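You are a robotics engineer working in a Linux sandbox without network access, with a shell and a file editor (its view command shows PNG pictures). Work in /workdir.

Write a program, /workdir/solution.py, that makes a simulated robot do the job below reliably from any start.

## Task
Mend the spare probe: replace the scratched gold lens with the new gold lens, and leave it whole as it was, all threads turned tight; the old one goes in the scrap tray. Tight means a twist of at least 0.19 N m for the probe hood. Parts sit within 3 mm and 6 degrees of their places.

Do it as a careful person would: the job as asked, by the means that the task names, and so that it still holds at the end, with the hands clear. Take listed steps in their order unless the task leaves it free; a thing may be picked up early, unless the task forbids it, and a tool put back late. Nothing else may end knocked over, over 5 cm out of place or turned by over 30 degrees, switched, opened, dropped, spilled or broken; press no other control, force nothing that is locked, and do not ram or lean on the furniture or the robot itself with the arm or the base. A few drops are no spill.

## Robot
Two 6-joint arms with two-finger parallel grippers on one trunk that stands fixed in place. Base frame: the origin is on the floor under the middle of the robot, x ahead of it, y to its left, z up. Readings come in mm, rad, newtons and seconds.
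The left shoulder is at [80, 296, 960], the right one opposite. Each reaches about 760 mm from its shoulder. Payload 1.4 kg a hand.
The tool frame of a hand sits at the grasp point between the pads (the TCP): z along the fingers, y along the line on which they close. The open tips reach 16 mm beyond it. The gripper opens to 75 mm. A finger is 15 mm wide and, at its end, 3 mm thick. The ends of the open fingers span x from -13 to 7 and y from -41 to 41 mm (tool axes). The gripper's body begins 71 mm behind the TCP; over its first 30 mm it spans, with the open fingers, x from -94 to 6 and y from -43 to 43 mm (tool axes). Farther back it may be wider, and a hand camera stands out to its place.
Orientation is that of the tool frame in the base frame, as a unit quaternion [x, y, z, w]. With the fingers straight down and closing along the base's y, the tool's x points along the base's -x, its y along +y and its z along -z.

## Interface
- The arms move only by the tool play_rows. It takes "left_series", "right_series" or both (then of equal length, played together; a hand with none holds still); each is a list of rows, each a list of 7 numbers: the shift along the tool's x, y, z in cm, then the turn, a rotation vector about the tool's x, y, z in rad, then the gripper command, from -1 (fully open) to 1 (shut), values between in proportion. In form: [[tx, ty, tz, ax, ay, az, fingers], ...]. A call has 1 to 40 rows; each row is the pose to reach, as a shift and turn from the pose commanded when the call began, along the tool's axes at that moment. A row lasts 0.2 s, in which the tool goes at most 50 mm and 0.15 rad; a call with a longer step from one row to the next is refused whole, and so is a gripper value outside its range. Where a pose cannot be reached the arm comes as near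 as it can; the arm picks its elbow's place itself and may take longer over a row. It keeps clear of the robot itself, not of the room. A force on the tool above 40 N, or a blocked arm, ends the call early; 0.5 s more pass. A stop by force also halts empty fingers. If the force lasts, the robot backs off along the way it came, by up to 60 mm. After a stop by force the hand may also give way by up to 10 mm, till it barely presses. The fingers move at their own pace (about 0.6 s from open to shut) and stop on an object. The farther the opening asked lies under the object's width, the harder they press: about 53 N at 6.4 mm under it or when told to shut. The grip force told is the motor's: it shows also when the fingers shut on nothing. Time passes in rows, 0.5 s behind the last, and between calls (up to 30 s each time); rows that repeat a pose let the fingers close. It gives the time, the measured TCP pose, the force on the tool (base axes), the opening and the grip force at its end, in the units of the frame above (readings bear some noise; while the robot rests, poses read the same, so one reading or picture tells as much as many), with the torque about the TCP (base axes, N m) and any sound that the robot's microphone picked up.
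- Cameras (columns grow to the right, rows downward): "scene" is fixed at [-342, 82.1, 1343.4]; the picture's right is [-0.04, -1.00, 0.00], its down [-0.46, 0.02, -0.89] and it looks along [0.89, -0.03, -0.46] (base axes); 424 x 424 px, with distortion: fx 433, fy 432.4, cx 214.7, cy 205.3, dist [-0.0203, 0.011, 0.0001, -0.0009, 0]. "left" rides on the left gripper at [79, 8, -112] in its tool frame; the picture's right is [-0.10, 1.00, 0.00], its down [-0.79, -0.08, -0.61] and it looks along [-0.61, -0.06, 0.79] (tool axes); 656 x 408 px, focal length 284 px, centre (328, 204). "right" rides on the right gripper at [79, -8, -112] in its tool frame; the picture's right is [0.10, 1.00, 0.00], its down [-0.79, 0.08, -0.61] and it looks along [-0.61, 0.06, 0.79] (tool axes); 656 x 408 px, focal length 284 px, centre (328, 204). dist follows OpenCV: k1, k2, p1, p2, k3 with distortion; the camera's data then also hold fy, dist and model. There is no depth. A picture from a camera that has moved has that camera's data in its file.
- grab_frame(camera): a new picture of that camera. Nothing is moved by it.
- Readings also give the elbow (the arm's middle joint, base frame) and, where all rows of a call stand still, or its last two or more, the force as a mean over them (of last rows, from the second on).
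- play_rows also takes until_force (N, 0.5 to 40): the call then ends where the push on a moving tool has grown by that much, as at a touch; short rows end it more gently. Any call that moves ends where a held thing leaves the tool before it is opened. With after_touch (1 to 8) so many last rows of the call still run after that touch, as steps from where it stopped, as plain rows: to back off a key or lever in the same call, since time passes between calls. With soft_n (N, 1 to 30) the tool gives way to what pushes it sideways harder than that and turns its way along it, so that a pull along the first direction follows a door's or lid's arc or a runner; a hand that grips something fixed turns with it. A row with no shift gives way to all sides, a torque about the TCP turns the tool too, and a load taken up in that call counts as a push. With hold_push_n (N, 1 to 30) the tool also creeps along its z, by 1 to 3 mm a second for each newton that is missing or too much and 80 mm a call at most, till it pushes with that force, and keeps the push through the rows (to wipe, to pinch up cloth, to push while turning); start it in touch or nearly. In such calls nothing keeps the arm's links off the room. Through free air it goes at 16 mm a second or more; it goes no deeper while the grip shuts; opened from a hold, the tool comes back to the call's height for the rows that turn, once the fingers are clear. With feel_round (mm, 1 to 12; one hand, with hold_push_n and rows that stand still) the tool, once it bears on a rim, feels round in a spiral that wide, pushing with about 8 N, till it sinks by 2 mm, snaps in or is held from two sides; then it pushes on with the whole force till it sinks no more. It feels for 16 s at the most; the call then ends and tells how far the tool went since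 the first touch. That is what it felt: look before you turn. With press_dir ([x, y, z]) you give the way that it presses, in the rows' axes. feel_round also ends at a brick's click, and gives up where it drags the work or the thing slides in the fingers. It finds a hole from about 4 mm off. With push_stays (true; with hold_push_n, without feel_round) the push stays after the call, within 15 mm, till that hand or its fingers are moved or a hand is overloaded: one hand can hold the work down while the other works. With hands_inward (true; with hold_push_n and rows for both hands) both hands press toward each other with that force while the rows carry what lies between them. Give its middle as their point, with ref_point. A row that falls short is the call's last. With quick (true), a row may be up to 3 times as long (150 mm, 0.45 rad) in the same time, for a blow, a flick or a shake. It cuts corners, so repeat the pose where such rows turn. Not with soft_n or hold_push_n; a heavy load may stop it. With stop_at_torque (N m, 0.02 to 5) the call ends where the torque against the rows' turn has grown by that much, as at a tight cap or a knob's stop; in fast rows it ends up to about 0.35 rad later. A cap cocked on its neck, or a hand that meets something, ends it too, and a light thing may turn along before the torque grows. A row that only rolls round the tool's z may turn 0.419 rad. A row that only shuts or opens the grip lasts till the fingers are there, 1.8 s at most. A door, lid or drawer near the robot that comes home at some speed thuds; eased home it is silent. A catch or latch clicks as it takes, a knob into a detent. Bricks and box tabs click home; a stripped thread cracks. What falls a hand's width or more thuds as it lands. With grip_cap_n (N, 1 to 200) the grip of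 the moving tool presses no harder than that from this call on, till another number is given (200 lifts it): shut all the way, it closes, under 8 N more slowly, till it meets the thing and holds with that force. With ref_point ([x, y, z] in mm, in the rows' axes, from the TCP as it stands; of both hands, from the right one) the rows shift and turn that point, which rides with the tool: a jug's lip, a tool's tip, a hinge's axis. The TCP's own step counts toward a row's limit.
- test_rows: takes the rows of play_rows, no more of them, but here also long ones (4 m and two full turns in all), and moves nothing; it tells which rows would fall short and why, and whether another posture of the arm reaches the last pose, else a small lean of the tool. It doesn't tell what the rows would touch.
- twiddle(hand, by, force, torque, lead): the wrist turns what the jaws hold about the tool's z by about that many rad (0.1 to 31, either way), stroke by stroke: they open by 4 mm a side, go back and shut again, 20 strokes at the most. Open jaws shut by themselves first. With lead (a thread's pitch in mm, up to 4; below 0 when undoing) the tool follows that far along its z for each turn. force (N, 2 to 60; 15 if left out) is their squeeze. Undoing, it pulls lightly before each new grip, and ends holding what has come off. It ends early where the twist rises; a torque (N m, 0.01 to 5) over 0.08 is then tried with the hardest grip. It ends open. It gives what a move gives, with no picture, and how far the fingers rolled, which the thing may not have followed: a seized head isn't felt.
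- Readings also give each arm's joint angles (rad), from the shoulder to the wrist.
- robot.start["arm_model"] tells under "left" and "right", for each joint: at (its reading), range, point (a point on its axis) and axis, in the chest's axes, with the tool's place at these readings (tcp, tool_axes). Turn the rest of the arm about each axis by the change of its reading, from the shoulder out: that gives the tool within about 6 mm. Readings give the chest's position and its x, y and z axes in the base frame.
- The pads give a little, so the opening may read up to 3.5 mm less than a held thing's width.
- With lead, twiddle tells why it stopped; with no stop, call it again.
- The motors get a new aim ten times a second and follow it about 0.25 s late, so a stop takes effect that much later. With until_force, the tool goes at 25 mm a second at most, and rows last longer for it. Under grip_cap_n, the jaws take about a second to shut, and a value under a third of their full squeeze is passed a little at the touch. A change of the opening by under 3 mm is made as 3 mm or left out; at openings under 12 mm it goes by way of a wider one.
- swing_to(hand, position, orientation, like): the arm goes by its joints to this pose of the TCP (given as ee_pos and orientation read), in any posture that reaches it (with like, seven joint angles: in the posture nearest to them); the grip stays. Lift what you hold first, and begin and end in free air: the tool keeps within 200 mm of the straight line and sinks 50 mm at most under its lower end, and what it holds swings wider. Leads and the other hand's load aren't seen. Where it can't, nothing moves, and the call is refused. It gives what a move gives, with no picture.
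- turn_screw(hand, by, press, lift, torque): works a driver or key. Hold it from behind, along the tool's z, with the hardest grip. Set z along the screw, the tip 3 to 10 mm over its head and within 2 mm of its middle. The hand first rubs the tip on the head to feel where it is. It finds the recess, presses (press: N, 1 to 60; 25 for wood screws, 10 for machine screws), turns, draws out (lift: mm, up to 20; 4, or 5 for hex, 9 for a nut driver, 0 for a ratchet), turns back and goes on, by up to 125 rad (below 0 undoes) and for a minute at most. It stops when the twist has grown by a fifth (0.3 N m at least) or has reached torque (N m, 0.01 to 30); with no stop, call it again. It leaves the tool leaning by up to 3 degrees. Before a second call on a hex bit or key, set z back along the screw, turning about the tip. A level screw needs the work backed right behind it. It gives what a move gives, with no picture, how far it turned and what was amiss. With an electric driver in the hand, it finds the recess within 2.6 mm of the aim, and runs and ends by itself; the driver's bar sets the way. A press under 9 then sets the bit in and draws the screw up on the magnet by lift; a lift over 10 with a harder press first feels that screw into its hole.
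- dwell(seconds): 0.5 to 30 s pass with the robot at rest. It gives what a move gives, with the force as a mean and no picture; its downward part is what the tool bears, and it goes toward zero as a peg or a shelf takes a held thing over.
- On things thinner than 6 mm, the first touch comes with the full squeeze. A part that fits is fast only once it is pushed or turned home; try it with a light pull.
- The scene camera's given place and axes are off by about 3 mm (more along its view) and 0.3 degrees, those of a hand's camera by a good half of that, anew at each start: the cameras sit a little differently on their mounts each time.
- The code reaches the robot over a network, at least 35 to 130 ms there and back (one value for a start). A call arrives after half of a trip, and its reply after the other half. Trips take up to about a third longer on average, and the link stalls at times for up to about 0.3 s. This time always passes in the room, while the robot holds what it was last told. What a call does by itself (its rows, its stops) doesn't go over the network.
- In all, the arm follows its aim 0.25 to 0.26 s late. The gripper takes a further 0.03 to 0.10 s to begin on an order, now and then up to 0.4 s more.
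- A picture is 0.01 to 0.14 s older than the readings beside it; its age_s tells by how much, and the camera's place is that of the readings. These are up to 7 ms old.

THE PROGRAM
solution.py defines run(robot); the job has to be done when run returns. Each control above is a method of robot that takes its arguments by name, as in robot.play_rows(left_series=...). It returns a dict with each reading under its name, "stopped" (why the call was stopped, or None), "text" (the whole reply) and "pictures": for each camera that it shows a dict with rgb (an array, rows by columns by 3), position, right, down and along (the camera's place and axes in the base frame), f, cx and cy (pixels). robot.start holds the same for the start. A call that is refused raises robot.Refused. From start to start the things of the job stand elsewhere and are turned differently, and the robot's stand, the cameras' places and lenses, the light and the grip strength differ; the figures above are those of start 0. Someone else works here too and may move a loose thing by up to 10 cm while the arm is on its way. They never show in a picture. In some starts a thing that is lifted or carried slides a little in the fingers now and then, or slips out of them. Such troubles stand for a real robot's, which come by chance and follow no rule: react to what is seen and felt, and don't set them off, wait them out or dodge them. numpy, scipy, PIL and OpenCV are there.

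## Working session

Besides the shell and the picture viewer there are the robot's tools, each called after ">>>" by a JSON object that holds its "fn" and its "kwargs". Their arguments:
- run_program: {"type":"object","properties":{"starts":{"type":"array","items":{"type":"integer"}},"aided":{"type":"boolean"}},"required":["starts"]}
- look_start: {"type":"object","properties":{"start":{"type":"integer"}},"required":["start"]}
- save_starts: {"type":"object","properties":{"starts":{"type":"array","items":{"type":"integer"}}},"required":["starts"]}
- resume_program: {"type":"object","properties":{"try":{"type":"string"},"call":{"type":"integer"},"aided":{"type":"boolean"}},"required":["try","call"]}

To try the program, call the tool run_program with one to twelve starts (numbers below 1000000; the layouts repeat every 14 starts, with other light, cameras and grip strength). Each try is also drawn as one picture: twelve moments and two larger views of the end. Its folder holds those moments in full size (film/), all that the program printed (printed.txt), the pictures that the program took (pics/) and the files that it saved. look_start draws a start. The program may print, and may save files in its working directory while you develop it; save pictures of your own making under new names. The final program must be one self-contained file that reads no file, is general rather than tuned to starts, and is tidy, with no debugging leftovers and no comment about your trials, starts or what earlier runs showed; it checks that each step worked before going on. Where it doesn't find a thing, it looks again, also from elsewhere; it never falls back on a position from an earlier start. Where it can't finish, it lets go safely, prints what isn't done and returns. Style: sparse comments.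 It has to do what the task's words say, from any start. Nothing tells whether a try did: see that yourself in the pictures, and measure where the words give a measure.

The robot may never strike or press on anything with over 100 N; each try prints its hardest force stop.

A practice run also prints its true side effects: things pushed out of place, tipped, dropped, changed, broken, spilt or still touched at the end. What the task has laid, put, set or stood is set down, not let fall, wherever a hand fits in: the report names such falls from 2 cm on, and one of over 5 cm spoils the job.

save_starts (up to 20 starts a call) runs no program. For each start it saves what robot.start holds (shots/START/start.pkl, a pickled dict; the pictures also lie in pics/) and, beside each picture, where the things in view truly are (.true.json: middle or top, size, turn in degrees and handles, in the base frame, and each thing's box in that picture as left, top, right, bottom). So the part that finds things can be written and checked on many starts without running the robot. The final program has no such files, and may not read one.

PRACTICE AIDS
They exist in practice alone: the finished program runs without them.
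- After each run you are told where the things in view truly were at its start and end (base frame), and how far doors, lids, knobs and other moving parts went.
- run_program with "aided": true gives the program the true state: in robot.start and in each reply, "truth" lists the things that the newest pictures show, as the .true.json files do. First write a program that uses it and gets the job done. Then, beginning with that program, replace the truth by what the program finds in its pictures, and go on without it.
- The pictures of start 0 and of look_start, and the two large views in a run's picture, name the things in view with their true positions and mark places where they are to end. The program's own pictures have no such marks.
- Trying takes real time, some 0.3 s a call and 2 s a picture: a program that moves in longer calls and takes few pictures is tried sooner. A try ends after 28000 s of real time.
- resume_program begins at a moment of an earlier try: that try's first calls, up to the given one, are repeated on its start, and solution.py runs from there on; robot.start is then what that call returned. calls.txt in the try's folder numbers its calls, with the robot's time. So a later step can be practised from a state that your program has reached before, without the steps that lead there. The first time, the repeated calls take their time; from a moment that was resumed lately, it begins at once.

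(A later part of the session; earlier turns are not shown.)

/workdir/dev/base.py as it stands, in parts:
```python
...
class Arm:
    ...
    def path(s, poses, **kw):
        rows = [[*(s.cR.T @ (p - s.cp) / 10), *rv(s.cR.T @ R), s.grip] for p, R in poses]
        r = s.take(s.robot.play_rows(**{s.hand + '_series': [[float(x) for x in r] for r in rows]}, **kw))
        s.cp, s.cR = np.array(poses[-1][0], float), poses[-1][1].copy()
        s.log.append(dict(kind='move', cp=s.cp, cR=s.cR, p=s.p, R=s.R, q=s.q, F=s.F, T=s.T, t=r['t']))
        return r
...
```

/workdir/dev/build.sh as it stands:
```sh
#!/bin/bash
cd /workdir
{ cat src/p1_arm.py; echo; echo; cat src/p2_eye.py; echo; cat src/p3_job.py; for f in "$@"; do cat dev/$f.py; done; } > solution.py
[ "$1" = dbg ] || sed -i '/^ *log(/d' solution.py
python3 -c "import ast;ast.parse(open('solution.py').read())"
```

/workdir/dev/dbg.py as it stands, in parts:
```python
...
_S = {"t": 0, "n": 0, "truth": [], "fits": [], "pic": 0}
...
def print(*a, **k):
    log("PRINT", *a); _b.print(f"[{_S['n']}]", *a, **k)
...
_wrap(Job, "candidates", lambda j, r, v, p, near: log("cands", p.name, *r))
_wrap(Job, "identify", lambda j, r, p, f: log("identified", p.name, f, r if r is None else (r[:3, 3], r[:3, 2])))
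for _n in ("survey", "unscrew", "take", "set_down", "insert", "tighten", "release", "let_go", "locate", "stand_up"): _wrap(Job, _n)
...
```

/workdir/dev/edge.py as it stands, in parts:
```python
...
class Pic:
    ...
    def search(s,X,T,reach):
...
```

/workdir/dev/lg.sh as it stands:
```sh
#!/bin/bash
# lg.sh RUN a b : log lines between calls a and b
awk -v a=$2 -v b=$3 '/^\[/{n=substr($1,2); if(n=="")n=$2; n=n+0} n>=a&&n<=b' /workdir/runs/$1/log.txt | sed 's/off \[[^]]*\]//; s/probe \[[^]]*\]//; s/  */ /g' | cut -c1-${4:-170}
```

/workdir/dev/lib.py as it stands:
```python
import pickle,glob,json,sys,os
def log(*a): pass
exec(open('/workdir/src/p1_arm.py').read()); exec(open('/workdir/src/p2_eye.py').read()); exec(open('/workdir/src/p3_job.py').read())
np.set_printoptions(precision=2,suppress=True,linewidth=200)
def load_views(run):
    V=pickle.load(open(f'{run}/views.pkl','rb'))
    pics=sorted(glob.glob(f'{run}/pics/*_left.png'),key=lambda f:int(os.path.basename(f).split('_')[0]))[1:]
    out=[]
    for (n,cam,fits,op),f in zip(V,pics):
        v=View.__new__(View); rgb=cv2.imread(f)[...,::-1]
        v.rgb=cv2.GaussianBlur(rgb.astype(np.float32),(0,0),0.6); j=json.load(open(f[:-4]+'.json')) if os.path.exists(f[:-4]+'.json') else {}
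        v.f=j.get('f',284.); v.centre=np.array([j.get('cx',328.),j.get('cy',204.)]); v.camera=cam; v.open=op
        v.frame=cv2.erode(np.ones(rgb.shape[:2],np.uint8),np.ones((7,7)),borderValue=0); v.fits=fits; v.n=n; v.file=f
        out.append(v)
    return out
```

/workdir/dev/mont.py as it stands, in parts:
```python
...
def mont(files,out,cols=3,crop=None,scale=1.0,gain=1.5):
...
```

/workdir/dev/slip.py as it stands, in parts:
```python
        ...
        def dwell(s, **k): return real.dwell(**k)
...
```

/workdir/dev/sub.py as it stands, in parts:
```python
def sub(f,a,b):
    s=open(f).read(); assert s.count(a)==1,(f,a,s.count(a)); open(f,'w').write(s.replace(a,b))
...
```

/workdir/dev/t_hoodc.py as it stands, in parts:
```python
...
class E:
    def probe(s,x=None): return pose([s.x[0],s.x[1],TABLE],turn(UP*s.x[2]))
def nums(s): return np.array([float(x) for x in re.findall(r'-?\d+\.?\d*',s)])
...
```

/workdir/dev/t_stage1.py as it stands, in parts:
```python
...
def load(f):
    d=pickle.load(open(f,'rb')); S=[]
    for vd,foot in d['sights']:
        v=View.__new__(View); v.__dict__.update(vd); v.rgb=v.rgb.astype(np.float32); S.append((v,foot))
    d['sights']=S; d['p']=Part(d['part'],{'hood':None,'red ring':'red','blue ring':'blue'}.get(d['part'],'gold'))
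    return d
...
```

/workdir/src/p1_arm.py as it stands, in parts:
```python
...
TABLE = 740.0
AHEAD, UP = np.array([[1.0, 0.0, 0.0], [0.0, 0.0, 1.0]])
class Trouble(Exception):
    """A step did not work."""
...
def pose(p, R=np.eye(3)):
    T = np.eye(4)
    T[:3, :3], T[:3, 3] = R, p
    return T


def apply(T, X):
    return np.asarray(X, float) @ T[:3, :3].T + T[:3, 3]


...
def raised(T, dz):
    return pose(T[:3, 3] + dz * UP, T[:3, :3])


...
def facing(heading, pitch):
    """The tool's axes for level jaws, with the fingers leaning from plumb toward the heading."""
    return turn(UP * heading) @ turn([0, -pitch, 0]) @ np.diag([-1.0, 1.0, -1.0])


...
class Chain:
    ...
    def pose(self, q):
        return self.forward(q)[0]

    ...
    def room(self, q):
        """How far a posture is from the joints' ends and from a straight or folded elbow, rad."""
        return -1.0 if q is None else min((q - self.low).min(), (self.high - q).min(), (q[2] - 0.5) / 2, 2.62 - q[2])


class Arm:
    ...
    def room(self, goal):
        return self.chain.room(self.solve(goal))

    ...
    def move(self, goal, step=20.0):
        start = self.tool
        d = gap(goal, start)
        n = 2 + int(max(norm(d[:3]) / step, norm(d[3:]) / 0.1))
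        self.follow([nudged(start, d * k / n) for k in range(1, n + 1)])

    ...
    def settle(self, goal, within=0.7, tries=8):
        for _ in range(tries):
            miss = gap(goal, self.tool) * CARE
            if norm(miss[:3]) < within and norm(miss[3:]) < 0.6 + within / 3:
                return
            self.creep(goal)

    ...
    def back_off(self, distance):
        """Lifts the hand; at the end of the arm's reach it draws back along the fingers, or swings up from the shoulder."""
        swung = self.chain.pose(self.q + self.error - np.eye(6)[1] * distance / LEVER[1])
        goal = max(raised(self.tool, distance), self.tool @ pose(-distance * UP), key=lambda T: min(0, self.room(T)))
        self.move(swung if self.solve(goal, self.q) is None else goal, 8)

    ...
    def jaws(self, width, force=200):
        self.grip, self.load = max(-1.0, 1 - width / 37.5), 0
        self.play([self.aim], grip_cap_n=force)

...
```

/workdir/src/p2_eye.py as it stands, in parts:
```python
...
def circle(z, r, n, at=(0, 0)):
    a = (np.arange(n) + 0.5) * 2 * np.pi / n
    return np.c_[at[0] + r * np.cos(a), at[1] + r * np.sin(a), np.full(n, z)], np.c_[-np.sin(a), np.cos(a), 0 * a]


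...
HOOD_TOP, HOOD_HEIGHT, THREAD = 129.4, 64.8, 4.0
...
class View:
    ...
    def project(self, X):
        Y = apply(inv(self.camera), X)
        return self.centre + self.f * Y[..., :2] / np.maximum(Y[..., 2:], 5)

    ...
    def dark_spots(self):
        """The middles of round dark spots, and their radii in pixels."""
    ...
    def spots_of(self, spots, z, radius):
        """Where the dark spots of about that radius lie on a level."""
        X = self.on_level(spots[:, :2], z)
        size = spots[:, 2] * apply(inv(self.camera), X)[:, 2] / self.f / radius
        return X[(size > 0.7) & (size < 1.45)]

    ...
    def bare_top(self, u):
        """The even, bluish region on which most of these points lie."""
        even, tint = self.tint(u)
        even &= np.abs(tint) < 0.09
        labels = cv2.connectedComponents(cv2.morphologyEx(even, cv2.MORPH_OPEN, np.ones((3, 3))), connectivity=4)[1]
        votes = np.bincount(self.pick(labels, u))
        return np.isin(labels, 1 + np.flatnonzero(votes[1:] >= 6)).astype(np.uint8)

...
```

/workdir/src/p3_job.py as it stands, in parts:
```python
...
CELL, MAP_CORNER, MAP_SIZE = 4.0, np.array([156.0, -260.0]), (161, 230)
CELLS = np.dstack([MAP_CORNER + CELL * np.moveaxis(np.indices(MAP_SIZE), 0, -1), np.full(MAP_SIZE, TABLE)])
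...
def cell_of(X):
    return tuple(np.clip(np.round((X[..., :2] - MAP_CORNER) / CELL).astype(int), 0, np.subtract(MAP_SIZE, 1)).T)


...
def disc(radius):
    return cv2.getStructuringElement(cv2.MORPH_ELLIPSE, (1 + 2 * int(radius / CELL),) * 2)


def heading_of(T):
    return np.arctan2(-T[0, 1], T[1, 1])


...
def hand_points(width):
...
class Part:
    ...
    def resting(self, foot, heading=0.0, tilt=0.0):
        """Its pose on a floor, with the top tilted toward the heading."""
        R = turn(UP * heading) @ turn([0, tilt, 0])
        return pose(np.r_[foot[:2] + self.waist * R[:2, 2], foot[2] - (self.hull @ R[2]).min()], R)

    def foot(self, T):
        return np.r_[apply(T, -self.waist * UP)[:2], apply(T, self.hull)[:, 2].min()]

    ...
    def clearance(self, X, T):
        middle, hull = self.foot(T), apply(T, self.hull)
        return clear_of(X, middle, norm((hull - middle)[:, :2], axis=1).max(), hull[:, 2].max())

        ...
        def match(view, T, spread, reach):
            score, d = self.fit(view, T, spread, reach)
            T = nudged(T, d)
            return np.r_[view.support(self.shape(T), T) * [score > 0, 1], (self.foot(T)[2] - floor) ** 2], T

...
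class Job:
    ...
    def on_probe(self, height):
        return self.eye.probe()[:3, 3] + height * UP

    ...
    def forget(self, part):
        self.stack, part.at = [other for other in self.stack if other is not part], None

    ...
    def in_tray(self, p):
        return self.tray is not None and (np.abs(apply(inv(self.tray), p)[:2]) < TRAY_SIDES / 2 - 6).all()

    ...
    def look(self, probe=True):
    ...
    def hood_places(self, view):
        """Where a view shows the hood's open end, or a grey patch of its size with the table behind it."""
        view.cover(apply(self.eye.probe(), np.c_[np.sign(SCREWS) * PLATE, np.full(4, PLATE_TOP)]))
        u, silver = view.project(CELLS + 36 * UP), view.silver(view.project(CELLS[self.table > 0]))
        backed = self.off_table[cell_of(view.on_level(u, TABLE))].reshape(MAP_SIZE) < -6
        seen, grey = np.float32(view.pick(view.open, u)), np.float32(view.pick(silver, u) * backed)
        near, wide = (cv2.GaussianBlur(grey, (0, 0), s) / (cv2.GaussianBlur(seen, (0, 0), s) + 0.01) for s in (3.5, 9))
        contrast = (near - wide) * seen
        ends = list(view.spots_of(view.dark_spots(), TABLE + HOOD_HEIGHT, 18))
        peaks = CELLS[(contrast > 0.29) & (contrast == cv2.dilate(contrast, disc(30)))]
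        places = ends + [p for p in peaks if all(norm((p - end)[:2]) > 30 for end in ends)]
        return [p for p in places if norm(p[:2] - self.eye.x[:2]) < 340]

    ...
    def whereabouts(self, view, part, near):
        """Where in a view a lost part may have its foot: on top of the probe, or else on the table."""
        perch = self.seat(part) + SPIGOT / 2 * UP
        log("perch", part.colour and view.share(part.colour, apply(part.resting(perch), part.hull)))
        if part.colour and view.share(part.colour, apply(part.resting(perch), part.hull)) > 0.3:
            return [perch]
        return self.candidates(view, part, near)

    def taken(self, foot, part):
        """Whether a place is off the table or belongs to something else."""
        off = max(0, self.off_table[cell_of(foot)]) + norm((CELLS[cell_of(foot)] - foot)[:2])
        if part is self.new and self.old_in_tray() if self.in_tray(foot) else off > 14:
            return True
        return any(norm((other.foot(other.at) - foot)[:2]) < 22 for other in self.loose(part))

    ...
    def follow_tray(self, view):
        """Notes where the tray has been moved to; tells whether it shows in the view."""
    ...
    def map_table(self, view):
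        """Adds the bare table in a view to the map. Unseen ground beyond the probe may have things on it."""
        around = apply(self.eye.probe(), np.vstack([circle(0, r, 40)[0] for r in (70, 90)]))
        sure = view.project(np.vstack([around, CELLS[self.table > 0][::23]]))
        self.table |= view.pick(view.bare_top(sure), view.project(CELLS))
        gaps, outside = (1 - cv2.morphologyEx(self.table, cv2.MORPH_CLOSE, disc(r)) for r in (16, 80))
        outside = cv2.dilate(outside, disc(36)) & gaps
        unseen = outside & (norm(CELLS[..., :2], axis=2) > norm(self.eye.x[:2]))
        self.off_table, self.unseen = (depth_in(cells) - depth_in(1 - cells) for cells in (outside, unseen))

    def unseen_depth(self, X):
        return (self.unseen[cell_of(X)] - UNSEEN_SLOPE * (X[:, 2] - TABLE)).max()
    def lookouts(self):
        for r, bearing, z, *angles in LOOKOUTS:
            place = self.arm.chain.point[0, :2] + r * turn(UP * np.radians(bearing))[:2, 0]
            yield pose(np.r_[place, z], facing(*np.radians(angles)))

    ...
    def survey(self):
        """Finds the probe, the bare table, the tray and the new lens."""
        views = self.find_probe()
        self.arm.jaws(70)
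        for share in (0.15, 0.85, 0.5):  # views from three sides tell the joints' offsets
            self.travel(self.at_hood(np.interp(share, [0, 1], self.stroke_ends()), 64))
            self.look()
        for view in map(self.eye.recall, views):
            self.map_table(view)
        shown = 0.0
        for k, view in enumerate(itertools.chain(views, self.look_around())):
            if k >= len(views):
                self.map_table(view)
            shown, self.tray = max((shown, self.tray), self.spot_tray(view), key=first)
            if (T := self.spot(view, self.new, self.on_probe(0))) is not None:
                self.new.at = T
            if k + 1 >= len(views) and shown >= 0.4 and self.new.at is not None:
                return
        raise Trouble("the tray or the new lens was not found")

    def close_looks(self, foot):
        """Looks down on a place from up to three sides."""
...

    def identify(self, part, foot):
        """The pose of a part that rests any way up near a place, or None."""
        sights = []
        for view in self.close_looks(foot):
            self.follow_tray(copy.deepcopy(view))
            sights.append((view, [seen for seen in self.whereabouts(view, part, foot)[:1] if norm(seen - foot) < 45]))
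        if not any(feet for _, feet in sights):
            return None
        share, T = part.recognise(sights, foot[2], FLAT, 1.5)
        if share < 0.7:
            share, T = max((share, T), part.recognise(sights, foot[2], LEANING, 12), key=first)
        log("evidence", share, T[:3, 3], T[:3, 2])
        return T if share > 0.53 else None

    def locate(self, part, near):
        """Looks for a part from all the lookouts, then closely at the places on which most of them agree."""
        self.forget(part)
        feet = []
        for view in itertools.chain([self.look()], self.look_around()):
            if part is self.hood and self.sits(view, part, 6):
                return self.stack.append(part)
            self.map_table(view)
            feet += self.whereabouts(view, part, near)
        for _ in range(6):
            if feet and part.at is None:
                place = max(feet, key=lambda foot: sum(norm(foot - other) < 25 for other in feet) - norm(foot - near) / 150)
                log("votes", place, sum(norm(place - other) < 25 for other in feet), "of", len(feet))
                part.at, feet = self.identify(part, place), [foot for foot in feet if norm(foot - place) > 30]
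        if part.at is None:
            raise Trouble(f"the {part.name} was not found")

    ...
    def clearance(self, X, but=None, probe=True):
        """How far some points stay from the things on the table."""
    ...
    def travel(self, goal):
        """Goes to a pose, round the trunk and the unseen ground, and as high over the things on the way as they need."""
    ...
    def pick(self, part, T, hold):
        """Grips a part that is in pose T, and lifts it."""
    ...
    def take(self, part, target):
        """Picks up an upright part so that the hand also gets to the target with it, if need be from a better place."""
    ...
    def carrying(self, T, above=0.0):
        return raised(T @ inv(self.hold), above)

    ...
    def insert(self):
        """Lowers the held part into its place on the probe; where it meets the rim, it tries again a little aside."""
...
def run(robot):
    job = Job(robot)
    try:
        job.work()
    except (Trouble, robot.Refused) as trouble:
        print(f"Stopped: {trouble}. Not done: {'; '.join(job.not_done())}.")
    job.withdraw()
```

```bash
cd /workdir && cp -r src src_v3 && cat > dev/t_cov.py <<'E'
exec(open('/workdir/dev/t_hoodc.py').read().split("if __name__")[0])
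cv2.setNumThreads(1)
def bare(j,view):
    around = apply(j.eye.probe(), np.vstack([circle(0, r, 40)[0] for r in (70, 90)]))
    sure = view.project(np.vstack([around, CELLS[j.table > 0][::23]]))
    return view.pick(view.bare_top(sure), view.project(CELLS))
def tours(run):
    L=open(f'{run}/log.txt').read().split('\n'); V={v.n:v for v in load_views(run)}
    j=Job.__new__(Job); j.eye=E(); j.table,j.off_table,j.unseen=np.zeros((3,*MAP_SIZE),np.uint8)
    P=[nums(m[1]) for l in L if (m:=re.search(r'probe (\[[^]]*\])',l))]
    j.eye.x=np.r_[P[7],-np.pi/4]; T0=hood=None; n=0; cur=None; others={}
    for v in list(V.values())[:4]: j.map_table(v)
    for l in L:
        if m:=re.match(r'\[ *(\d+) ',l): n=int(m[1])
        if m:=re.search(r'T (probe hood|red stop ring|blue lens|scratched gold lens|gold lens|scrap tray): (\[[^]]*\])',l):
            others[m[1]]=nums(m[2])
            if T0 is None and m[1]=='probe hood': T0=nums(m[2])
        if '>> locate' in l: cur=dict(name=run[14:]+f'_{n}',hood='locate hood' in l,before=j.table.copy(),now=[],seen=set(),x=j.eye.x)
        if cur and '] look ' in l and n in V and n not in cur['seen']:
            cur['seen'].add(n); cur['now'].append(bare(j,V[n])); j.map_table(V[n])
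        if cur and ('] votes' in l or 'PRINT' in l or '>> take' in l or '>> stand' in l):
            if cur['hood'] and len(cur['now'])>9:
                cur['things']={k:np.r_[p[:2]+j.eye.x[:2]-T0[:2],p[2]] for k,p in others.items()}; cur['off']=j.off_table.copy(); yield cur
            cur=None
if __name__=='__main__':
    runs=[r for r in sorted(glob.glob('/workdir/runs/0*')) if os.path.exists(r+'/views.pkl') and r[14:17]>=sys.argv[1] and 'locate hood' in open(r+'/log.txt').read()]
    out=[t for r in runs for t in itertools.islice(tours(r),2)]
    pickle.dump(out,open(sys.argv[2],'wb')); print(len(out),len(runs))
E
time python3 dev/t_cov.py 049 /tmp/cov.pkl
cat > dev/t_cov2.py <<'E'
exec(open('/workdir/dev/lib.py').read())
D=pickle.load(open(sys.argv[1],'rb')); ims=[]
for d in D:
    now=np.max(d['now'],0); cov=np.float32(d['before']>now); b=cv2.GaussianBlur(cov,(0,0),3.5)
    pk=(b>.25)&(b==cv2.dilate(b,disc(30))); h=d['things']['probe hood']
    rows=[]
    for p,s in zip(CELLS[pk],b[pk]):
        k,q=min(d['things'].items(),key=lambda kq:norm(kq[1][:2]-p[:2])); e=norm(q[:2]-p[:2])
        rows.append(f"{k[:9] if e<40 else '??'}:{s:.2f}/{e:.0f}")
    print(d['name'],'z',int(h[2]),'known',d['before'][cell_of(h)],rows)
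    im=np.dstack([now*90,now*90,np.uint8(np.maximum(now*90,cov*255))]).astype(np.uint8); c=cell_of(h); cv2.circle(im,(int(c[1]),int(c[0])),9,(0,255,0),1); ims.append(im[::-1,::-1].copy())
sys.path.insert(0,'/workdir/dev'); from mont import mont
mont(ims[:30],'/workdir/view/m.png',6,gain=1)
E
python3 dev/t_cov2.py /tmp/cov.pkl
```

```text
43 40
049_start321_136 z 761 known 1 ['??:0.30/339', 'probe hoo:0.90/9', 'gold lens:0.67/2']
050_start329_131 z 774 known 0 []
050_start329_218 z 774 known 0 []
050_start330_130 z 22 known 1 []
050_start330_203 z 22 known 1 []
050_start331_126 z 774 known 0 ['blue lens:0.57/5', 'red stop :0.38/8', '??:0.46/58']
050_start331_260 z 774 known 0 ['blue lens:0.55/5', 'red stop :0.39/8', '??:0.46/58']
050_start332_138 z 32 known 0 []
050_start332_214 z 32 known 0 ['??:1.00/251', '??:1.00/350', '??:1.00/459', '??:1.00/457', '??:1.00/455', '??:1.00/453', '??:1.00/452', '??:1.00/450', '??:1.00/448', '??:1.00/447', '??:1.00/445', '??:1.00/443', '??:0.76/540', '??:1.00/219', '??:1.00/222', '??:1.00/226', '??:1.00/229', '??:1.00/232', '??:1.00/235', '??:1.00/239', '??:1.00/217', '??:1.00/220', '??:1.00/223', '??:1.00/227', '??:1.00/230', '??:1.00/233', '??:1.00/237', '??:0.42/280']
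051_start343_459 z 772 known 0 ['probe hoo:0.38/24']
052_start352_148 z 774 known 1 ['probe hoo:0.94/15']
052_start352_192 z 774 known 1 ['probe hoo:0.90/6']
052_start353_632 z 772 known 1 ['probe hoo:0.89/5']
052_start355_139 z 22 known 0 []
052_start355_181 z 22 known 0 []
052_start356_130 z 762 known 1 ['probe hoo:0.91/4']
052_start356_641 z 762 known 1 ['??:0.46/384', 'probe hoo:0.97/7']
052_start357_130 z 776 known 0 ['??:0.61/58']
052_start357_232 z 762 known 1 ['probe hoo:0.93/7']
052_start359_857 z 762 known 1 ['??:0.30/440', 'probe hoo:0.92/12', 'scratched:1.00/16']
052_start360_131 z 762 known 0 []
052_start360_173 z 762 known 0 []
052_start363_146 z 22 known 0 []
052_start363_190 z 22 known 0 []
053_start370_128 z 762 known 1 ['probe hoo:0.90/9']
053_start370_1152 z 762 known 1 ['??:0.30/372', '??:0.26/361', '??:0.27/482', 'probe hoo:0.91/7']
053_start371_127 z 762 known 1 ['probe hoo:0.96/7']
053_start371_668 z 22 known 0 []
053_start372_121 z 762 known 1 ['probe hoo:0.93/2']
053_start372_228 z 772 known 1 ['probe hoo:0.83/6']
053_start373_739 z 762 known 1 ['??:0.33/491', 'probe hoo:0.97/13']
053_start374_980 z 762 known 1 ['probe hoo:0.92/9']
053_start375_127 z 762 known 1 ['probe hoo:0.91/7']
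053_start376_1008 z 762 known 1 ['??:0.30/430', '??:0.25/367', 'probe hoo:0.93/11']
053_start376_1125 z 772 known 1 ['??:0.37/547', '??:0.29/463', 'probe hoo:0.36/31']
053_start377_865 z 762 known 1 ['probe hoo:0.89/6']
053_start378_134 z 22 known 0 []
053_start378_202 z 22 known 1 []
053_start379_143 z 772 known 1 ['probe hoo:0.28/28', '??:0.26/362']
053_start380_630 z 22 known 1 []
053_start380_682 z 22 known 1 []
053_start381_127 z 22 known 0 ['??:0.71/48']
053_start381_178 z 22 known 1 ['??:0.71/48']
real	3m3.000s
user	2m37.281s
sys	0m9.068s
```

```bash
cd /workdir && cat dev/sub.py && python3 - <<'E'
exec(open('dev/sub.py').read())
sub(J,'''def heading_of(T):''','''def peaks(field, least):
    return list(CELLS[(field > least) & (field == cv2.dilate(field, disc(30)))])


def by_votes(feet, near):
    """Distinct places, first those on which most of the feet agree."""
    while feet:
        place = max(feet, key=lambda foot: sum(norm(foot - other) < 25 for other in feet) - norm(foot - near) / 150)
        log("votes", place, sum(norm(place - other) < 25 for other in feet), "of", len(feet))
        feet = [foot for foot in feet if norm(foot - place) > 30]
        yield place


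def heading_of(T):''')
sub(J,'''        contrast = (near - wide) * seen
        ends = list(view.spots_of(view.dark_spots(), TABLE + HOOD_HEIGHT, 18))
        peaks = CELLS[(contrast > 0.29) & (contrast == cv2.dilate(contrast, disc(30)))]
        places = ends + [p for p in peaks if all(norm((p - end)[:2]) > 30 for end in ends)]
''','''        ends = list(view.spots_of(view.dark_spots(), TABLE + HOOD_HEIGHT, 18))
        places = ends + [p for p in peaks((near - wide) * seen, 0.29) if all(norm((p - end)[:2]) > 30 for end in ends)]
''')
sub(J,'''        """Adds the bare table in a view to the map. Unseen ground beyond the probe may have things on it."""''',
'''        """Adds the bare table in a view to the map, and gives it. Unseen ground beyond the probe may have things on it."""''')
sub(J,'''        self.table |= view.pick(view.bare_top(sure), view.project(CELLS))
''','''        bare = view.pick(view.bare_top(sure), view.project(CELLS))
        self.table |= bare
''')
sub(J,'''for cells in (outside, unseen))
''','''for cells in (outside, unseen))
        return bare
''')
sub(J,'''    def identify(self, part, foot):
        """The pose of a part that rests any way up near a place, or None."""
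        sights = []
        for view in self.close_looks(foot):
            self.follow_tray(copy.deepcopy(view))
            sights.append((view, [seen for seen in self.whereabouts(view, part, foot)[:1] if norm(seen - foot) < 45]))
''','''    def identify(self, part, foot, covered):
        """The pose of a part that rests any way up near a place, or None. A covered place is tried even if no colour shows."""
        sights = []
        for view in self.close_looks(foot):
            self.follow_tray(copy.deepcopy(view))
            feet = [seen for seen in self.whereabouts(view, part, foot)[:1] if norm(seen - foot) < 45]
            sights.append((view, feet + [foot] * (covered and not self.in_tray(foot))))
''')
sub(J,'''        """Looks for a part from all the lookouts, then closely at the places on which most of them agree."""
        self.forget(part)
        feet = []
''','''        """Looks for a part from all the lookouts, then closely where the table is no longer bare and where they show it."""
        self.forget(part)
        feet, covered = [], self.table * (part is self.hood)
''')
sub(J,'''            self.map_table(view)
            feet += self.whereabouts(view, part, near)
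        for _ in range(6):
            if feet and part.at is None:
                place = max(feet, key=lambda foot: sum(norm(foot - other) < 25 for other in feet) - norm(foot - near) / 150)
                log("votes", place, sum(norm(place - other) < 25 for other in feet), "of", len(feet))
                part.at, feet = self.identify(part, place), [foot for foot in feet if norm(foot - place) > 30]
        if part.at is None:
            raise Trouble(f"the {part.name} was not found")
''','''            covered &= 1 - self.map_table(view)
            feet += self.whereabouts(view, part, near)
        covered = cv2.GaussianBlur(np.float32(covered), (0, 0), 3.5)
        log("covered", *[(p[:2], round(float(covered[cell_of(p)]), 2)) for p in peaks(covered, 0.25)][:8])
        spots = [foot for foot in peaks(covered, 0.45) if not self.taken(foot, part) and not self.in_tray(foot)]
        for places, most in ((spots, 2), (feet, 6)):
            for place in itertools.islice(by_votes(places, near), most):
                part.at = self.identify(part, place, places is spots)
                if part.at is not None:
                    return
        raise Trouble(f"the {part.name} was not found")
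''')
E
sed -i 's/_wrap(Job, "identify", lambda j, r, p, f:/_wrap(Job, "identify", lambda j, r, p, f, *a:/' dev/dbg.py
cat > dev/leaf.py <<'E'


# ======================= DEV: lays the hood at the leaflet's foot, to practise the recovery (aided)
_LF = {}
_look0 = Job.look
def _lk(self, *a, **k):
    v = _look0(self, *a, **k)
    T = _S["truth"]; T = T.get("things", []) if isinstance(T, dict) else T
    for t in T:
        if t["name"] == "leaflet" and t["centre"][1] < 600: _LF["leaf"] = t
        if t["name"] == "probe hood": _LF.setdefault("hood0", np.array(t["centre"])); _LF["hood"] = np.array(t["centre"])
    return v
Job.look = _lk
_sd = Job.set_down
def _lay(self, foot, anyhow=False):
    part, arm = self.held, self.arm
    if part is not self.hood or _LF.get("laid"): return _sd(self, foot, anyhow)
    _LF["laid"] = True
    rng = np.random.default_rng(int(abs(self.eye.x[0] * 1000 + self.eye.x[1] * 77)))
    shift = self.eye.x[:2] - _LF["hood0"][:2]; a = np.radians(_LF["leaf"]["yaw"])
    u, n = np.array([np.cos(a), np.sin(a), 0]), np.array([-np.sin(a), np.cos(a), 0])
    c = np.r_[_LF["leaf"]["centre"][:2] + shift, TABLE] - 96.5 * n
    for _ in range(400):
        s = rng.uniform(-160, 180); f = c + s * u - 48 * n
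        T = raised(part.resting(f, a + np.pi * rng.integers(2) + rng.uniform(-.15, .15), rng.choice([-1, 1]) * np.radians(47)), 6)
        X = apply(T @ inv(self.hold), part.hands[0])
        leaf_gap = (0.73 * (X[:, 2] - TABLE) - (X - c) @ n).min()
        if min(self.clearance(f[None] - k * n) for k in (0, 30)) > 48 and self.clearance(X) > 8 and leaf_gap > 10 and arm.room(T @ inv(self.hold)) > 0.1 and norm(f - self.on_probe(0)) < 260 and X[:, 0].min() > 150: break
    else:
        log("no drop place"); _LF["none"] = True; return _sd(self, foot, anyhow)
    self.travel(self.carrying(T, 30)); arm.move(self.carrying(T), 8); arm.settle(self.carrying(T), 3, 3)
    log("DROP", f, s)
    arm.jaws(72); self.held = None; arm.back_off(70); arm.take(self.robot.dwell(seconds=2)); arm.jaws(8)
    self.look(False)
    h = np.r_[_LF["hood"][:2] + shift, TABLE]; d = (h - c) @ n
    log("LIES", d, (h - c) @ u, _LF["hood"])
    R = facing(a + np.pi / 2, 0.6); start = pose(h - 56 * n + 34 * UP, R); end = pose(h - (d + 52) * n + 34 * UP, R)
    if -110 < d < -24 and _LF["hood"][2] > 700 and self.clearance(apply(start, hand_points(8))) > 5 and min(arm.room(start), arm.room(end)) > 0.02:
        self.travel(raised(start, 50)); arm.move(start, 8); arm.settle(start, 3, 3); arm.move(end, 2); arm.settle(end, 2, 3)
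        arm.move(pose(-25 * n + 60 * UP) @ end, 8)
        self.look(False); h = np.r_[_LF["hood"][:2] + shift, TABLE]
        log("LIES", (h - c) @ n, (h - c) @ u, _LF["hood"])
    _b.print("lies", round((h - c) @ n), round((h - c) @ u), _LF["hood"][2])
    raise Trouble("DEV lay")
Job.set_down = _lay
_ns = Job.next_step
def _n(self):
    s = _ns(self)
    return None if s and s[0] == self.read_stack else s
Job.next_step = _n
Job.withdraw = lambda self: self.travel(next(self.lookouts()))
E
dev/build.sh dbg leaf && echo ok
```

```text
def sub(f,a,b):
    s=open(f).read(); assert s.count(a)==1,(f,a,s.count(a)); open(f,'w').write(s.replace(a,b))
J='/workdir/src/p3_job.py'; Y='/workdir/src/p2_eye.py'; A='/workdir/src/p1_arm.py'
ok
```

>>> {"fn": "run_program", "kwargs": {"starts": [424,420,422,425,427,428], "aided": true}}

```text
start 424: the program ran to its end; ended at 481 s after 215 calls; force stops 0; side effects: none; picture: runs/055_start424/film.png
truly, at the start (base frame, mm): gold lens middle [531.0, 37.0, 750.0], turned 145.0 degrees; red stop ring middle [477.0, 194.0, 849.0], turned -45.0 degrees; probe hood middle [477.0, 194.0, 837.0], turned -45.0 degrees; scrap tray top [619.0, 124.0, 743.0], turned -45.0 degrees; optical flat case middle [237.0, 421.0, 749.0], turned -47.0 degrees; brown mailer right inner wall middle [128.0, 451.0, 741.0], turned to 0.0 degrees (shut 90.0, open 0.0); brown mailer right wall top middle [106.0, 474.0, 741.0], turned to 0.0 degrees (shut 90.0, open 0.0); leaflet middle [631.0, 454.0, 873.0], turned -45.0 degrees; scrap tray middle [619.0, 124.0, 752.0], turned -45.0 degrees; brown mailer right outer wall middle [83.0, 497.0, 741.0], turned to -0.0 degrees (shut 90.0, open 0.0)
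truly, at the end (base frame, mm): gold lens middle [531.0, 37.0, 750.0], turned 145.0 degrees; blue lens middle [477.0, 194.0, 834.0], turned -45.0 degrees; red stop ring middle [477.0, 195.0, 849.0], turned -46.0 degrees; probe hood middle [390.0, 111.0, 772.0], turned 30.0 degrees; scratched gold lens middle [477.0, 194.0, 819.0], turned -45.0 degrees; scrap tray top [619.0, 124.0, 743.0], turned -45.0 degrees; optical flat case middle [237.0, 421.0, 749.0], turned -47.0 degrees; sphere case middle [166.0, 350.0, 752.0], turned -47.0 degrees; leaflet middle [631.0, 454.0, 873.0], turned -45.0 degrees; brown mailer right inner wall middle [128.0, 451.0, 741.0], turned to 0.0 degrees (shut 90.0, open 0.0); brown mailer right wall top middle [106.0, 474.0, 741.0], turned to 0.0 degrees (shut 90.0, open 0.0); scrap tray middle [619.0, 124.0, 752.0], turned -45.0 degrees; brown mailer right outer wall middle [83.0, 497.0, 741.0], turned to -0.0 degrees (shut 90.0, open 0.0); brown mailer right back ear middle [135.0, 561.0, 741.0], turned to 0.0 degrees (shut 90.0, open 0.0)
truly, parts that move: brown mailer right inner wall turns from 90 (shut) to 0 (open) degrees: 0 at the start, 0 to 0 on the way, 0 at the end; brown mailer right wall top turns from 90 (shut) to 0 (open) degrees: 0 at the start, 0 to 0 on the way, 0 at the end; brown mailer right outer wall turns from 90 (shut) to 0 (open) degrees: -0 at the start, -0 to -0 on the way, -0 at the end; brown mailer right back ear turns from 90 (shut) to 0 (open) degrees: 0 at the start, 0 to 0 on the way, 0 at the end
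lies -56 45 762.0
[134] Mishap: DEV lay.

start 420: the program ran to its end; ended at 470 s after 212 calls; force stops 0; side effects: none; picture: runs/055_start420/film.png
truly, at the start (base frame, mm): gold lens middle [500.0, -53.0, 750.0], turned 78.0 degrees; red stop ring middle [442.0, 159.0, 849.0], turned -45.0 degrees; probe hood middle [442.0, 159.0, 837.0], turned -45.0 degrees; scrap tray top [450.0, 34.0, 743.0], turned -38.0 degrees; optical flat case middle [202.0, 385.0, 749.0], turned -47.0 degrees; leaflet middle [553.0, 325.0, 873.0], turned -47.0 degrees; scrap tray middle [450.0, 34.0, 752.0], turned -38.0 degrees
truly, at the end (base frame, mm): gold lens middle [500.0, -53.0, 750.0], turned 78.0 degrees; blue lens middle [441.0, 159.0, 834.0], turned -45.0 degrees; red stop ring middle [442.0, 159.0, 849.0], turned -45.0 degrees; probe hood middle [325.0, 110.0, 772.0], turned -138.0 degrees; scratched gold lens middle [442.0, 159.0, 819.0], turned -45.0 degrees; scrap tray top [450.0, 34.0, 743.0], turned -38.0 degrees; leaflet middle [553.0, 325.0, 873.0], turned -47.0 degrees; optical flat case middle [202.0, 385.0, 749.0], turned -47.0 degrees; sphere case middle [131.0, 315.0, 752.0], turned -47.0 degrees; scrap tray middle [450.0, 34.0, 752.0], turned -38.0 degrees
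truly, parts that move: brown mailer right inner wall turns from 90 (shut) to 0 (open) degrees: 0 at the start, 0 to 0 on the way, 0 at the end; brown mailer right back ear turns from 90 (shut) to 0 (open) degrees: 0 at the start, 0 to 0 on the way, 0 at the end
lies -46 -144 762.0
[129] Mishap: DEV lay.

start 422: the program ran to its end; ended at 508 s after 227 calls; force stops 0; side effects: none; picture: runs/055_start422/film.png
truly, at the start (base frame, mm): gold lens middle [598.0, 104.0, 750.0], turned -25.0 degrees; red stop ring middle [513.0, 230.0, 849.0], turned -45.0 degrees; probe hood middle [513.0, 230.0, 837.0], turned -45.0 degrees; scrap tray top [458.0, 127.0, 743.0], turned 12.0 degrees; optical flat case middle [272.0, 456.0, 749.0], turned -47.0 degrees; scrap tray middle [458.0, 127.0, 752.0], turned 12.0 degrees; brown mailer right inner wall middle [164.0, 487.0, 741.0], turned to 0.0 degrees (shut 90.0, open 0.0); leaflet middle [629.0, 441.0, 873.0], turned -45.0 degrees
truly, at the end (base frame, mm): gold lens middle [598.0, 104.0, 750.0], turned -25.0 degrees; blue lens middle [513.0, 230.0, 834.0], turned -45.0 degrees; red stop ring middle [513.0, 230.0, 849.0], turned -45.0 degrees; probe hood middle [412.0, 290.0, 772.0], turned -38.0 degrees; scratched gold lens middle [512.0, 230.0, 819.0], turned -45.0 degrees; scrap tray top [458.0, 127.0, 743.0], turned 12.0 degrees; scrap tray middle [458.0, 127.0, 752.0], turned 12.0 degrees; optical flat case middle [272.0, 456.0, 749.0], turned -47.0 degrees; sphere case middle [202.0, 385.0, 752.0], turned -47.0 degrees; leaflet middle [642.0, 446.0, 873.0], turned -47.0 degrees; brown mailer right inner wall middle [164.0, 487.0, 741.0], turned to 0.0 degrees (shut 90.0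, open 0.0)
truly, parts that move: brown mailer right inner wall turns from 90 (shut) to 0 (open) degrees: 0 at the start, 0 to 0 on the way, 0 at the end; brown mailer right wall top turns from 90 (shut) to 0 (open) degrees: 0 at the start, 0 to 0 on the way, 0 at the end; brown mailer right outer wall turns from 90 (shut) to 0 (open) degrees: -0 at the start, -0 to -0 on the way, -0 at the end; brown mailer right back ear turns from 90 (shut) to 0 (open) degrees: 0 at the start, 0 to 0 on the way, 0 at the end; brown mailer right lid wing turns from 90 (shut) to 0 (open) degrees: 0 at the start, 0 to 0 on the way, 0 at the end; brown mailer lid turns from 90 (shut) to 0 (open) degrees: -0 at the start, -0 to -0 on the way, -0 at the end; brown mailer back wall turns from 90 (shut) to 0 (open) degrees: -0 at the start, -0 to -0 on the way, -0 at the end; brown mailer tuck flap turns from 90 (shut) to 0 (open) degrees: -0 at the start, -0 to -0 on the way, -0 at the end
lies -17 -148 761.0
[146] Mishap: DEV lay.

start 425: the program ran to its end; ended at 490 s after 212 calls; force stops 0; side effects: none; picture: runs/055_start425/film.png
truly, at the start (base frame, mm): gold lens middle [413.0, -30.0, 750.0], turned 18.0 degrees; red stop ring middle [477.0, 124.0, 849.0], turned -45.0 degrees; probe hood middle [477.0, 124.0, 837.0], turned -45.0 degrees; scrap tray top [571.0, 61.0, 743.0], turned -84.0 degrees; sphere case middle [166.0, 279.0, 752.0], turned -47.0 degrees; optical flat case middle [237.0, 350.0, 749.0], turned -47.0 degrees; scrap tray middle [571.0, 61.0, 752.0], turned -84.0 degrees; leaflet middle [670.0, 282.0, 873.0], turned -58.0 degrees
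truly, at the end (base frame, mm): gold lens middle [413.0, -30.0, 750.0], turned 18.0 degrees; blue lens middle [477.0, 124.0, 834.0], turned -45.0 degrees; red stop ring middle [477.0, 124.0, 849.0], turned -45.0 degrees; probe hood middle [397.0, 222.0, 772.0], turned 108.0 degrees; scratched gold lens middle [477.0, 124.0, 819.0], turned -45.0 degrees; scrap tray top [571.0, 61.0, 743.0], turned -84.0 degrees; optical flat case middle [237.0, 350.0, 749.0], turned -47.0 degrees; sphere case middle [166.0, 279.0, 752.0], turned -47.0 degrees; leaflet middle [677.0, 284.0, 873.0], turned -60.0 degrees; scrap tray middle [571.0, 61.0, 752.0], turned -84.0 degrees
truly, parts that move: brown mailer right inner wall turns from 90 (shut) to 0 (open) degrees: 0 at the start, 0 to 0 on the way, 0 at the end; brown mailer right wall top turns from 90 (shut) to 0 (open) degrees: 0 at the start, 0 to 0 on the way, 0 at the end; brown mailer right outer wall turns from 90 (shut) to 0 (open) degrees: -0 at the start, -0 to -0 on the way, -0 at the end; brown mailer right back ear turns from 90 (shut) to 0 (open) degrees: 0 at the start, 0 to 0 on the way, 0 at the end; brown mailer right lid wing turns from 90 (shut) to 0 (open) degrees: 0 at the start, 0 to 0 on the way, 0 at the end
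lies -21 -150 762.0
[139] Mishap: DEV lay.

start 427: the program ran to its end; ended at 480 s after 208 calls; force stops 0; side effects: none; picture: runs/055_start427/film.png
truly, at the start (base frame, mm): gold lens middle [576.0, 11.0, 750.0], turned -172.0 degrees; red stop ring middle [442.0, 159.0, 849.0], turned -45.0 degrees; probe hood middle [442.0, 159.0, 837.0], turned -45.0 degrees; scrap tray top [509.0, 81.0, 743.0], turned 147.0 degrees; optical flat case middle [202.0, 385.0, 749.0], turned -47.0 degrees; scrap tray middle [509.0, 81.0, 752.0], turned 147.0 degrees; leaflet middle [601.0, 392.0, 873.0], turned -46.0 degrees; brown mailer right outer wall middle [48.0, 461.0, 741.0], turned to -0.0 degrees (shut 90.0, open 0.0)
truly, at the end (base frame, mm): gold lens middle [576.0, 11.0, 750.0], turned -172.0 degrees; blue lens middle [442.0, 159.0, 834.0], turned -45.0 degrees; red stop ring middle [442.0, 159.0, 849.0], turned -45.0 degrees; probe hood middle [354.0, 74.0, 772.0], turned 66.0 degrees; scratched gold lens middle [442.0, 159.0, 819.0], turned -45.0 degrees; scrap tray top [509.0, 81.0, 743.0], turned 147.0 degrees; leaflet middle [601.0, 392.0, 873.0], turned -46.0 degrees; optical flat case middle [202.0, 385.0, 749.0], turned -47.0 degrees; sphere case middle [131.0, 315.0, 752.0], turned -47.0 degrees; scrap tray middle [509.0, 81.0, 752.0], turned 147.0 degrees; brown mailer right back ear middle [99.0, 525.0, 741.0], turned to 0.0 degrees (shut 90.0, open 0.0); brown mailer right outer wall middle [48.0, 461.0, 741.0], turned to -0.0 degrees (shut 90.0, open 0.0); brown mailer right lid wing middle [151.0, 592.0, 741.0], turned to 0.0 degrees (shut 90.0, open 0.0)
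truly, parts that move: brown mailer right outer wall turns from 90 (shut) to 0 (open) degrees: -0 at the start, -0 to -0 on the way, -0 at the end; brown mailer right back ear turns from 90 (shut) to 0 (open) degrees: 0 at the start, 0 to 0 on the way, 0 at the end; brown mailer right lid wing turns from 90 (shut) to 0 (open) degrees: 0 at the start, 0 to 0 on the way, 0 at the end; brown mailer right inner wall turns from 90 (shut) to 0 (open) degrees: 0 at the start, 0 to 0 on the way, 0 at the end
lies -40 92 762.0
[127] Mishap: DEV lay.

start 428: the program ran to its end; ended at 484 s after 217 calls; force stops 0; side effects: none; picture: runs/055_start428/film.png
truly, at the start (base frame, mm): gold lens middle [498.0, 64.0, 750.0], turned -98.0 degrees; red stop ring middle [407.0, 124.0, 849.0], turned -45.0 degrees; probe hood middle [407.0, 124.0, 837.0], turned -45.0 degrees; scrap tray top [384.0, -74.0, 743.0], turned -79.0 degrees; scrap tray middle [384.0, -74.0, 752.0], turned -79.0 degrees; optical flat case middle [166.0, 350.0, 749.0], turned -47.0 degrees; leaflet middle [571.0, 369.0, 873.0], turned -47.0 degrees
truly, at the end (base frame, mm): gold lens middle [498.0, 64.0, 750.0], turned -98.0 degrees; blue lens middle [406.0, 124.0, 834.0], turned -45.0 degrees; red stop ring middle [406.0, 124.0, 849.0], turned -45.0 degrees; probe hood middle [319.0, 52.0, 772.0], turned 55.0 degrees; scratched gold lens middle [407.0, 124.0, 819.0], turned -45.0 degrees; scrap tray top [384.0, -74.0, 743.0], turned -79.0 degrees; scrap tray middle [384.0, -74.0, 752.0], turned -79.0 degrees; leaflet middle [571.0, 369.0, 873.0], turned -47.0 degrees; optical flat case middle [166.0, 350.0, 749.0], turned -47.0 degrees; brown mailer right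 back ear middle [64.0, 490.0, 741.0], turned to 0.0 degrees (shut 90.0, open 0.0); brown mailer right lid wing middle [115.0, 556.0, 741.0], turned to 0.0 degrees (shut 90.0, open 0.0)
truly, parts that move: brown mailer right back ear turns from 90 (shut) to 0 (open) degrees: 0 at the start, 0 to 0 on the way, 0 at the end; brown mailer right lid wing turns from 90 (shut) to 0 (open) degrees: 0 at the start, 0 to 0 on the way, 0 at the end
lies -48 65 762.0
[136] Mishap: DEV lay.
```

```bash
cd /workdir && for s in 424 420 422 425 427 428; do echo == $s; dev/lg.sh 055_start$s 100 400 170 | grep "LIES\|covered\|evidence\|votes\|\] way\|STOP\|PRINT" | sed 's/array//g'; done; for f in $(ls runs/055_start422/pics/*.true.json | sort -t/ -k4 -n); do python3 - $f <<'E'
import json,sys
d=json.load(open(sys.argv[1])); T=d.get('things',d) if isinstance(d,dict) else d
print(sys.argv[1][-18:-15],[(t['centre'][:2],t['yaw']) for t in T if t['name']=='leaflet' and t['centre'][1]<600],end='; ')
E
done
```

```text
== 424
[ 134 303.0] LIES -56.24 45.25 [555. 314. 762.]
[ 134 303.0] PRINT Mishap: DEV lay.
[ 163 363.6] covered (([528., 184.]), 0.42) (([576., 308.]), 0.98)
[ 163 363.6] votes [576. 308. 740.] 1 of 1
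[ 170 380.1] evidence 0.75 [536.8 327.6 762.3] [-0.8 0.6 0. ]
[ 177 415.3] way True 12.0 6.69 [396. 112. 740.] -48.0
== 420
[ 129 293.9] LIES -45.78 -143.61 [351. 333. 762.]
[ 129 293.9] PRINT Mishap: DEV lay.
[ 158 353.8] covered (([372., 336.]), 0.89) (([492., 148.]), 0.43)
[ 158 353.8] votes [372. 336. 740.] 1 of 1
[ 165 369.3] evidence 0.74 [340.8 361.1 763.6] [-0.6 0.8 0. ]
[ 172 404.6] way True 8.93 6.69 [336. 112. 740.] -48.0
== 422
[ 138 311.1] LIES -54.11 -142.13 [422. 435. 762.]
[ 146 333.3] LIES -16.64 -148.49 [444. 466. 761.]
[ 146 333.3] PRINT Mishap: DEV lay.
[ 175 392.6] covered (([420., 460.]), 0.79)
[ 175 392.6] votes [420. 460. 740.] 1 of 1
[ 182 412.5] evidence 0.71 [400. 490.2 762.6] [-0.7 0.7 0. ]
[ 189 443.3] way True 4.47 6.69 [384. 292. 740.] -48.0
== 425
[ 139 314.1] LIES -20.86 -149.98 [491. 347. 762.]
[ 139 314.1] PRINT Mishap: DEV lay.
[ 168 375.5] covered (([504., 340.]), 0.79) (([544., 100.]), 0.91)
[ 168 375.5] votes [504. 340. 740.] 1 of 2
[ 175 392.5] evidence 0.68 [494.5 377.6 763.1] [-0.4 0.9 0. ]
[ 182 437.4] way True 4.84 6.5 [408. 208. 740.] -48.0
== 427
[ 127 297.7] LIES -39.8 92.2 [567. 231. 762.]
[ 127 297.7] PRINT Mishap: DEV lay.
[ 156 358.7] covered (([480., 140.]), 0.76) (([580., 228.]), 0.94)
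[ 156 358.7] votes [580. 228. 740.] 1 of 2
[ 167 383.9] evidence 0.72 [544. 246.7 762.8] [-0.7 0.7 0. ]
[ 174 419.5] way True 12.0 6.69 [348. 76. 740.] -48.0
== 428
[ 136 305.6] LIES -47.68 65.18 [510. 223. 762.]
[ 136 305.6] PRINT Mishap: DEV lay.
[ 165 365.8] covered (([444., 108.]), 0.54) (([520., 224.]), 0.96)
[ 165 365.8] votes [520. 224. 740.] 1 of 2
[ 172 383.6] evidence 0.78 [490.2 247. 761.4] [-0.7 0.7 0. ]
[ 179 418.9] way True 12.0 6.69 [324. 52. 740.] -48.0ls: cannot access 'runs/055_start422/pics/*.true.json': No such file or directory
```

```bash
cd /workdir && python3 - <<'E'
exec(open('dev/sub.py').read())
sub(J,'''if not self.taken(foot, part) and not self.in_tray(foot)]''','''if self.clearance(foot[None]) > 10 and not self.in_tray(foot)]''')
f='dev/leaf.py'
sub(f,'''    for _ in range(400):
        s = rng.uniform(-160, 180); f = c + s * u - 48 * n
''','''    for k in range(900):
        s = rng.uniform(95 - k / 3, 195); f = c + s * u - 42 * n
        P = pose(f - 66 * n + 34 * UP, facing(a + np.pi / 2, 0.6))
        if self.clearance(apply(P, hand_points(8))) < 10 or arm.room(pose(56 * n) @ P) < 0.05: continue
''')
sub(f,"for k in (0, 30)) > 48","for k in (0, 30)) > 40")
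sub(f,"< 260 and","< 300 and")
sub(f,"(d + 52) * n","(d + 50) * n")
E
dev/build.sh dbg leaf && echo ok
```

```text
ok
```

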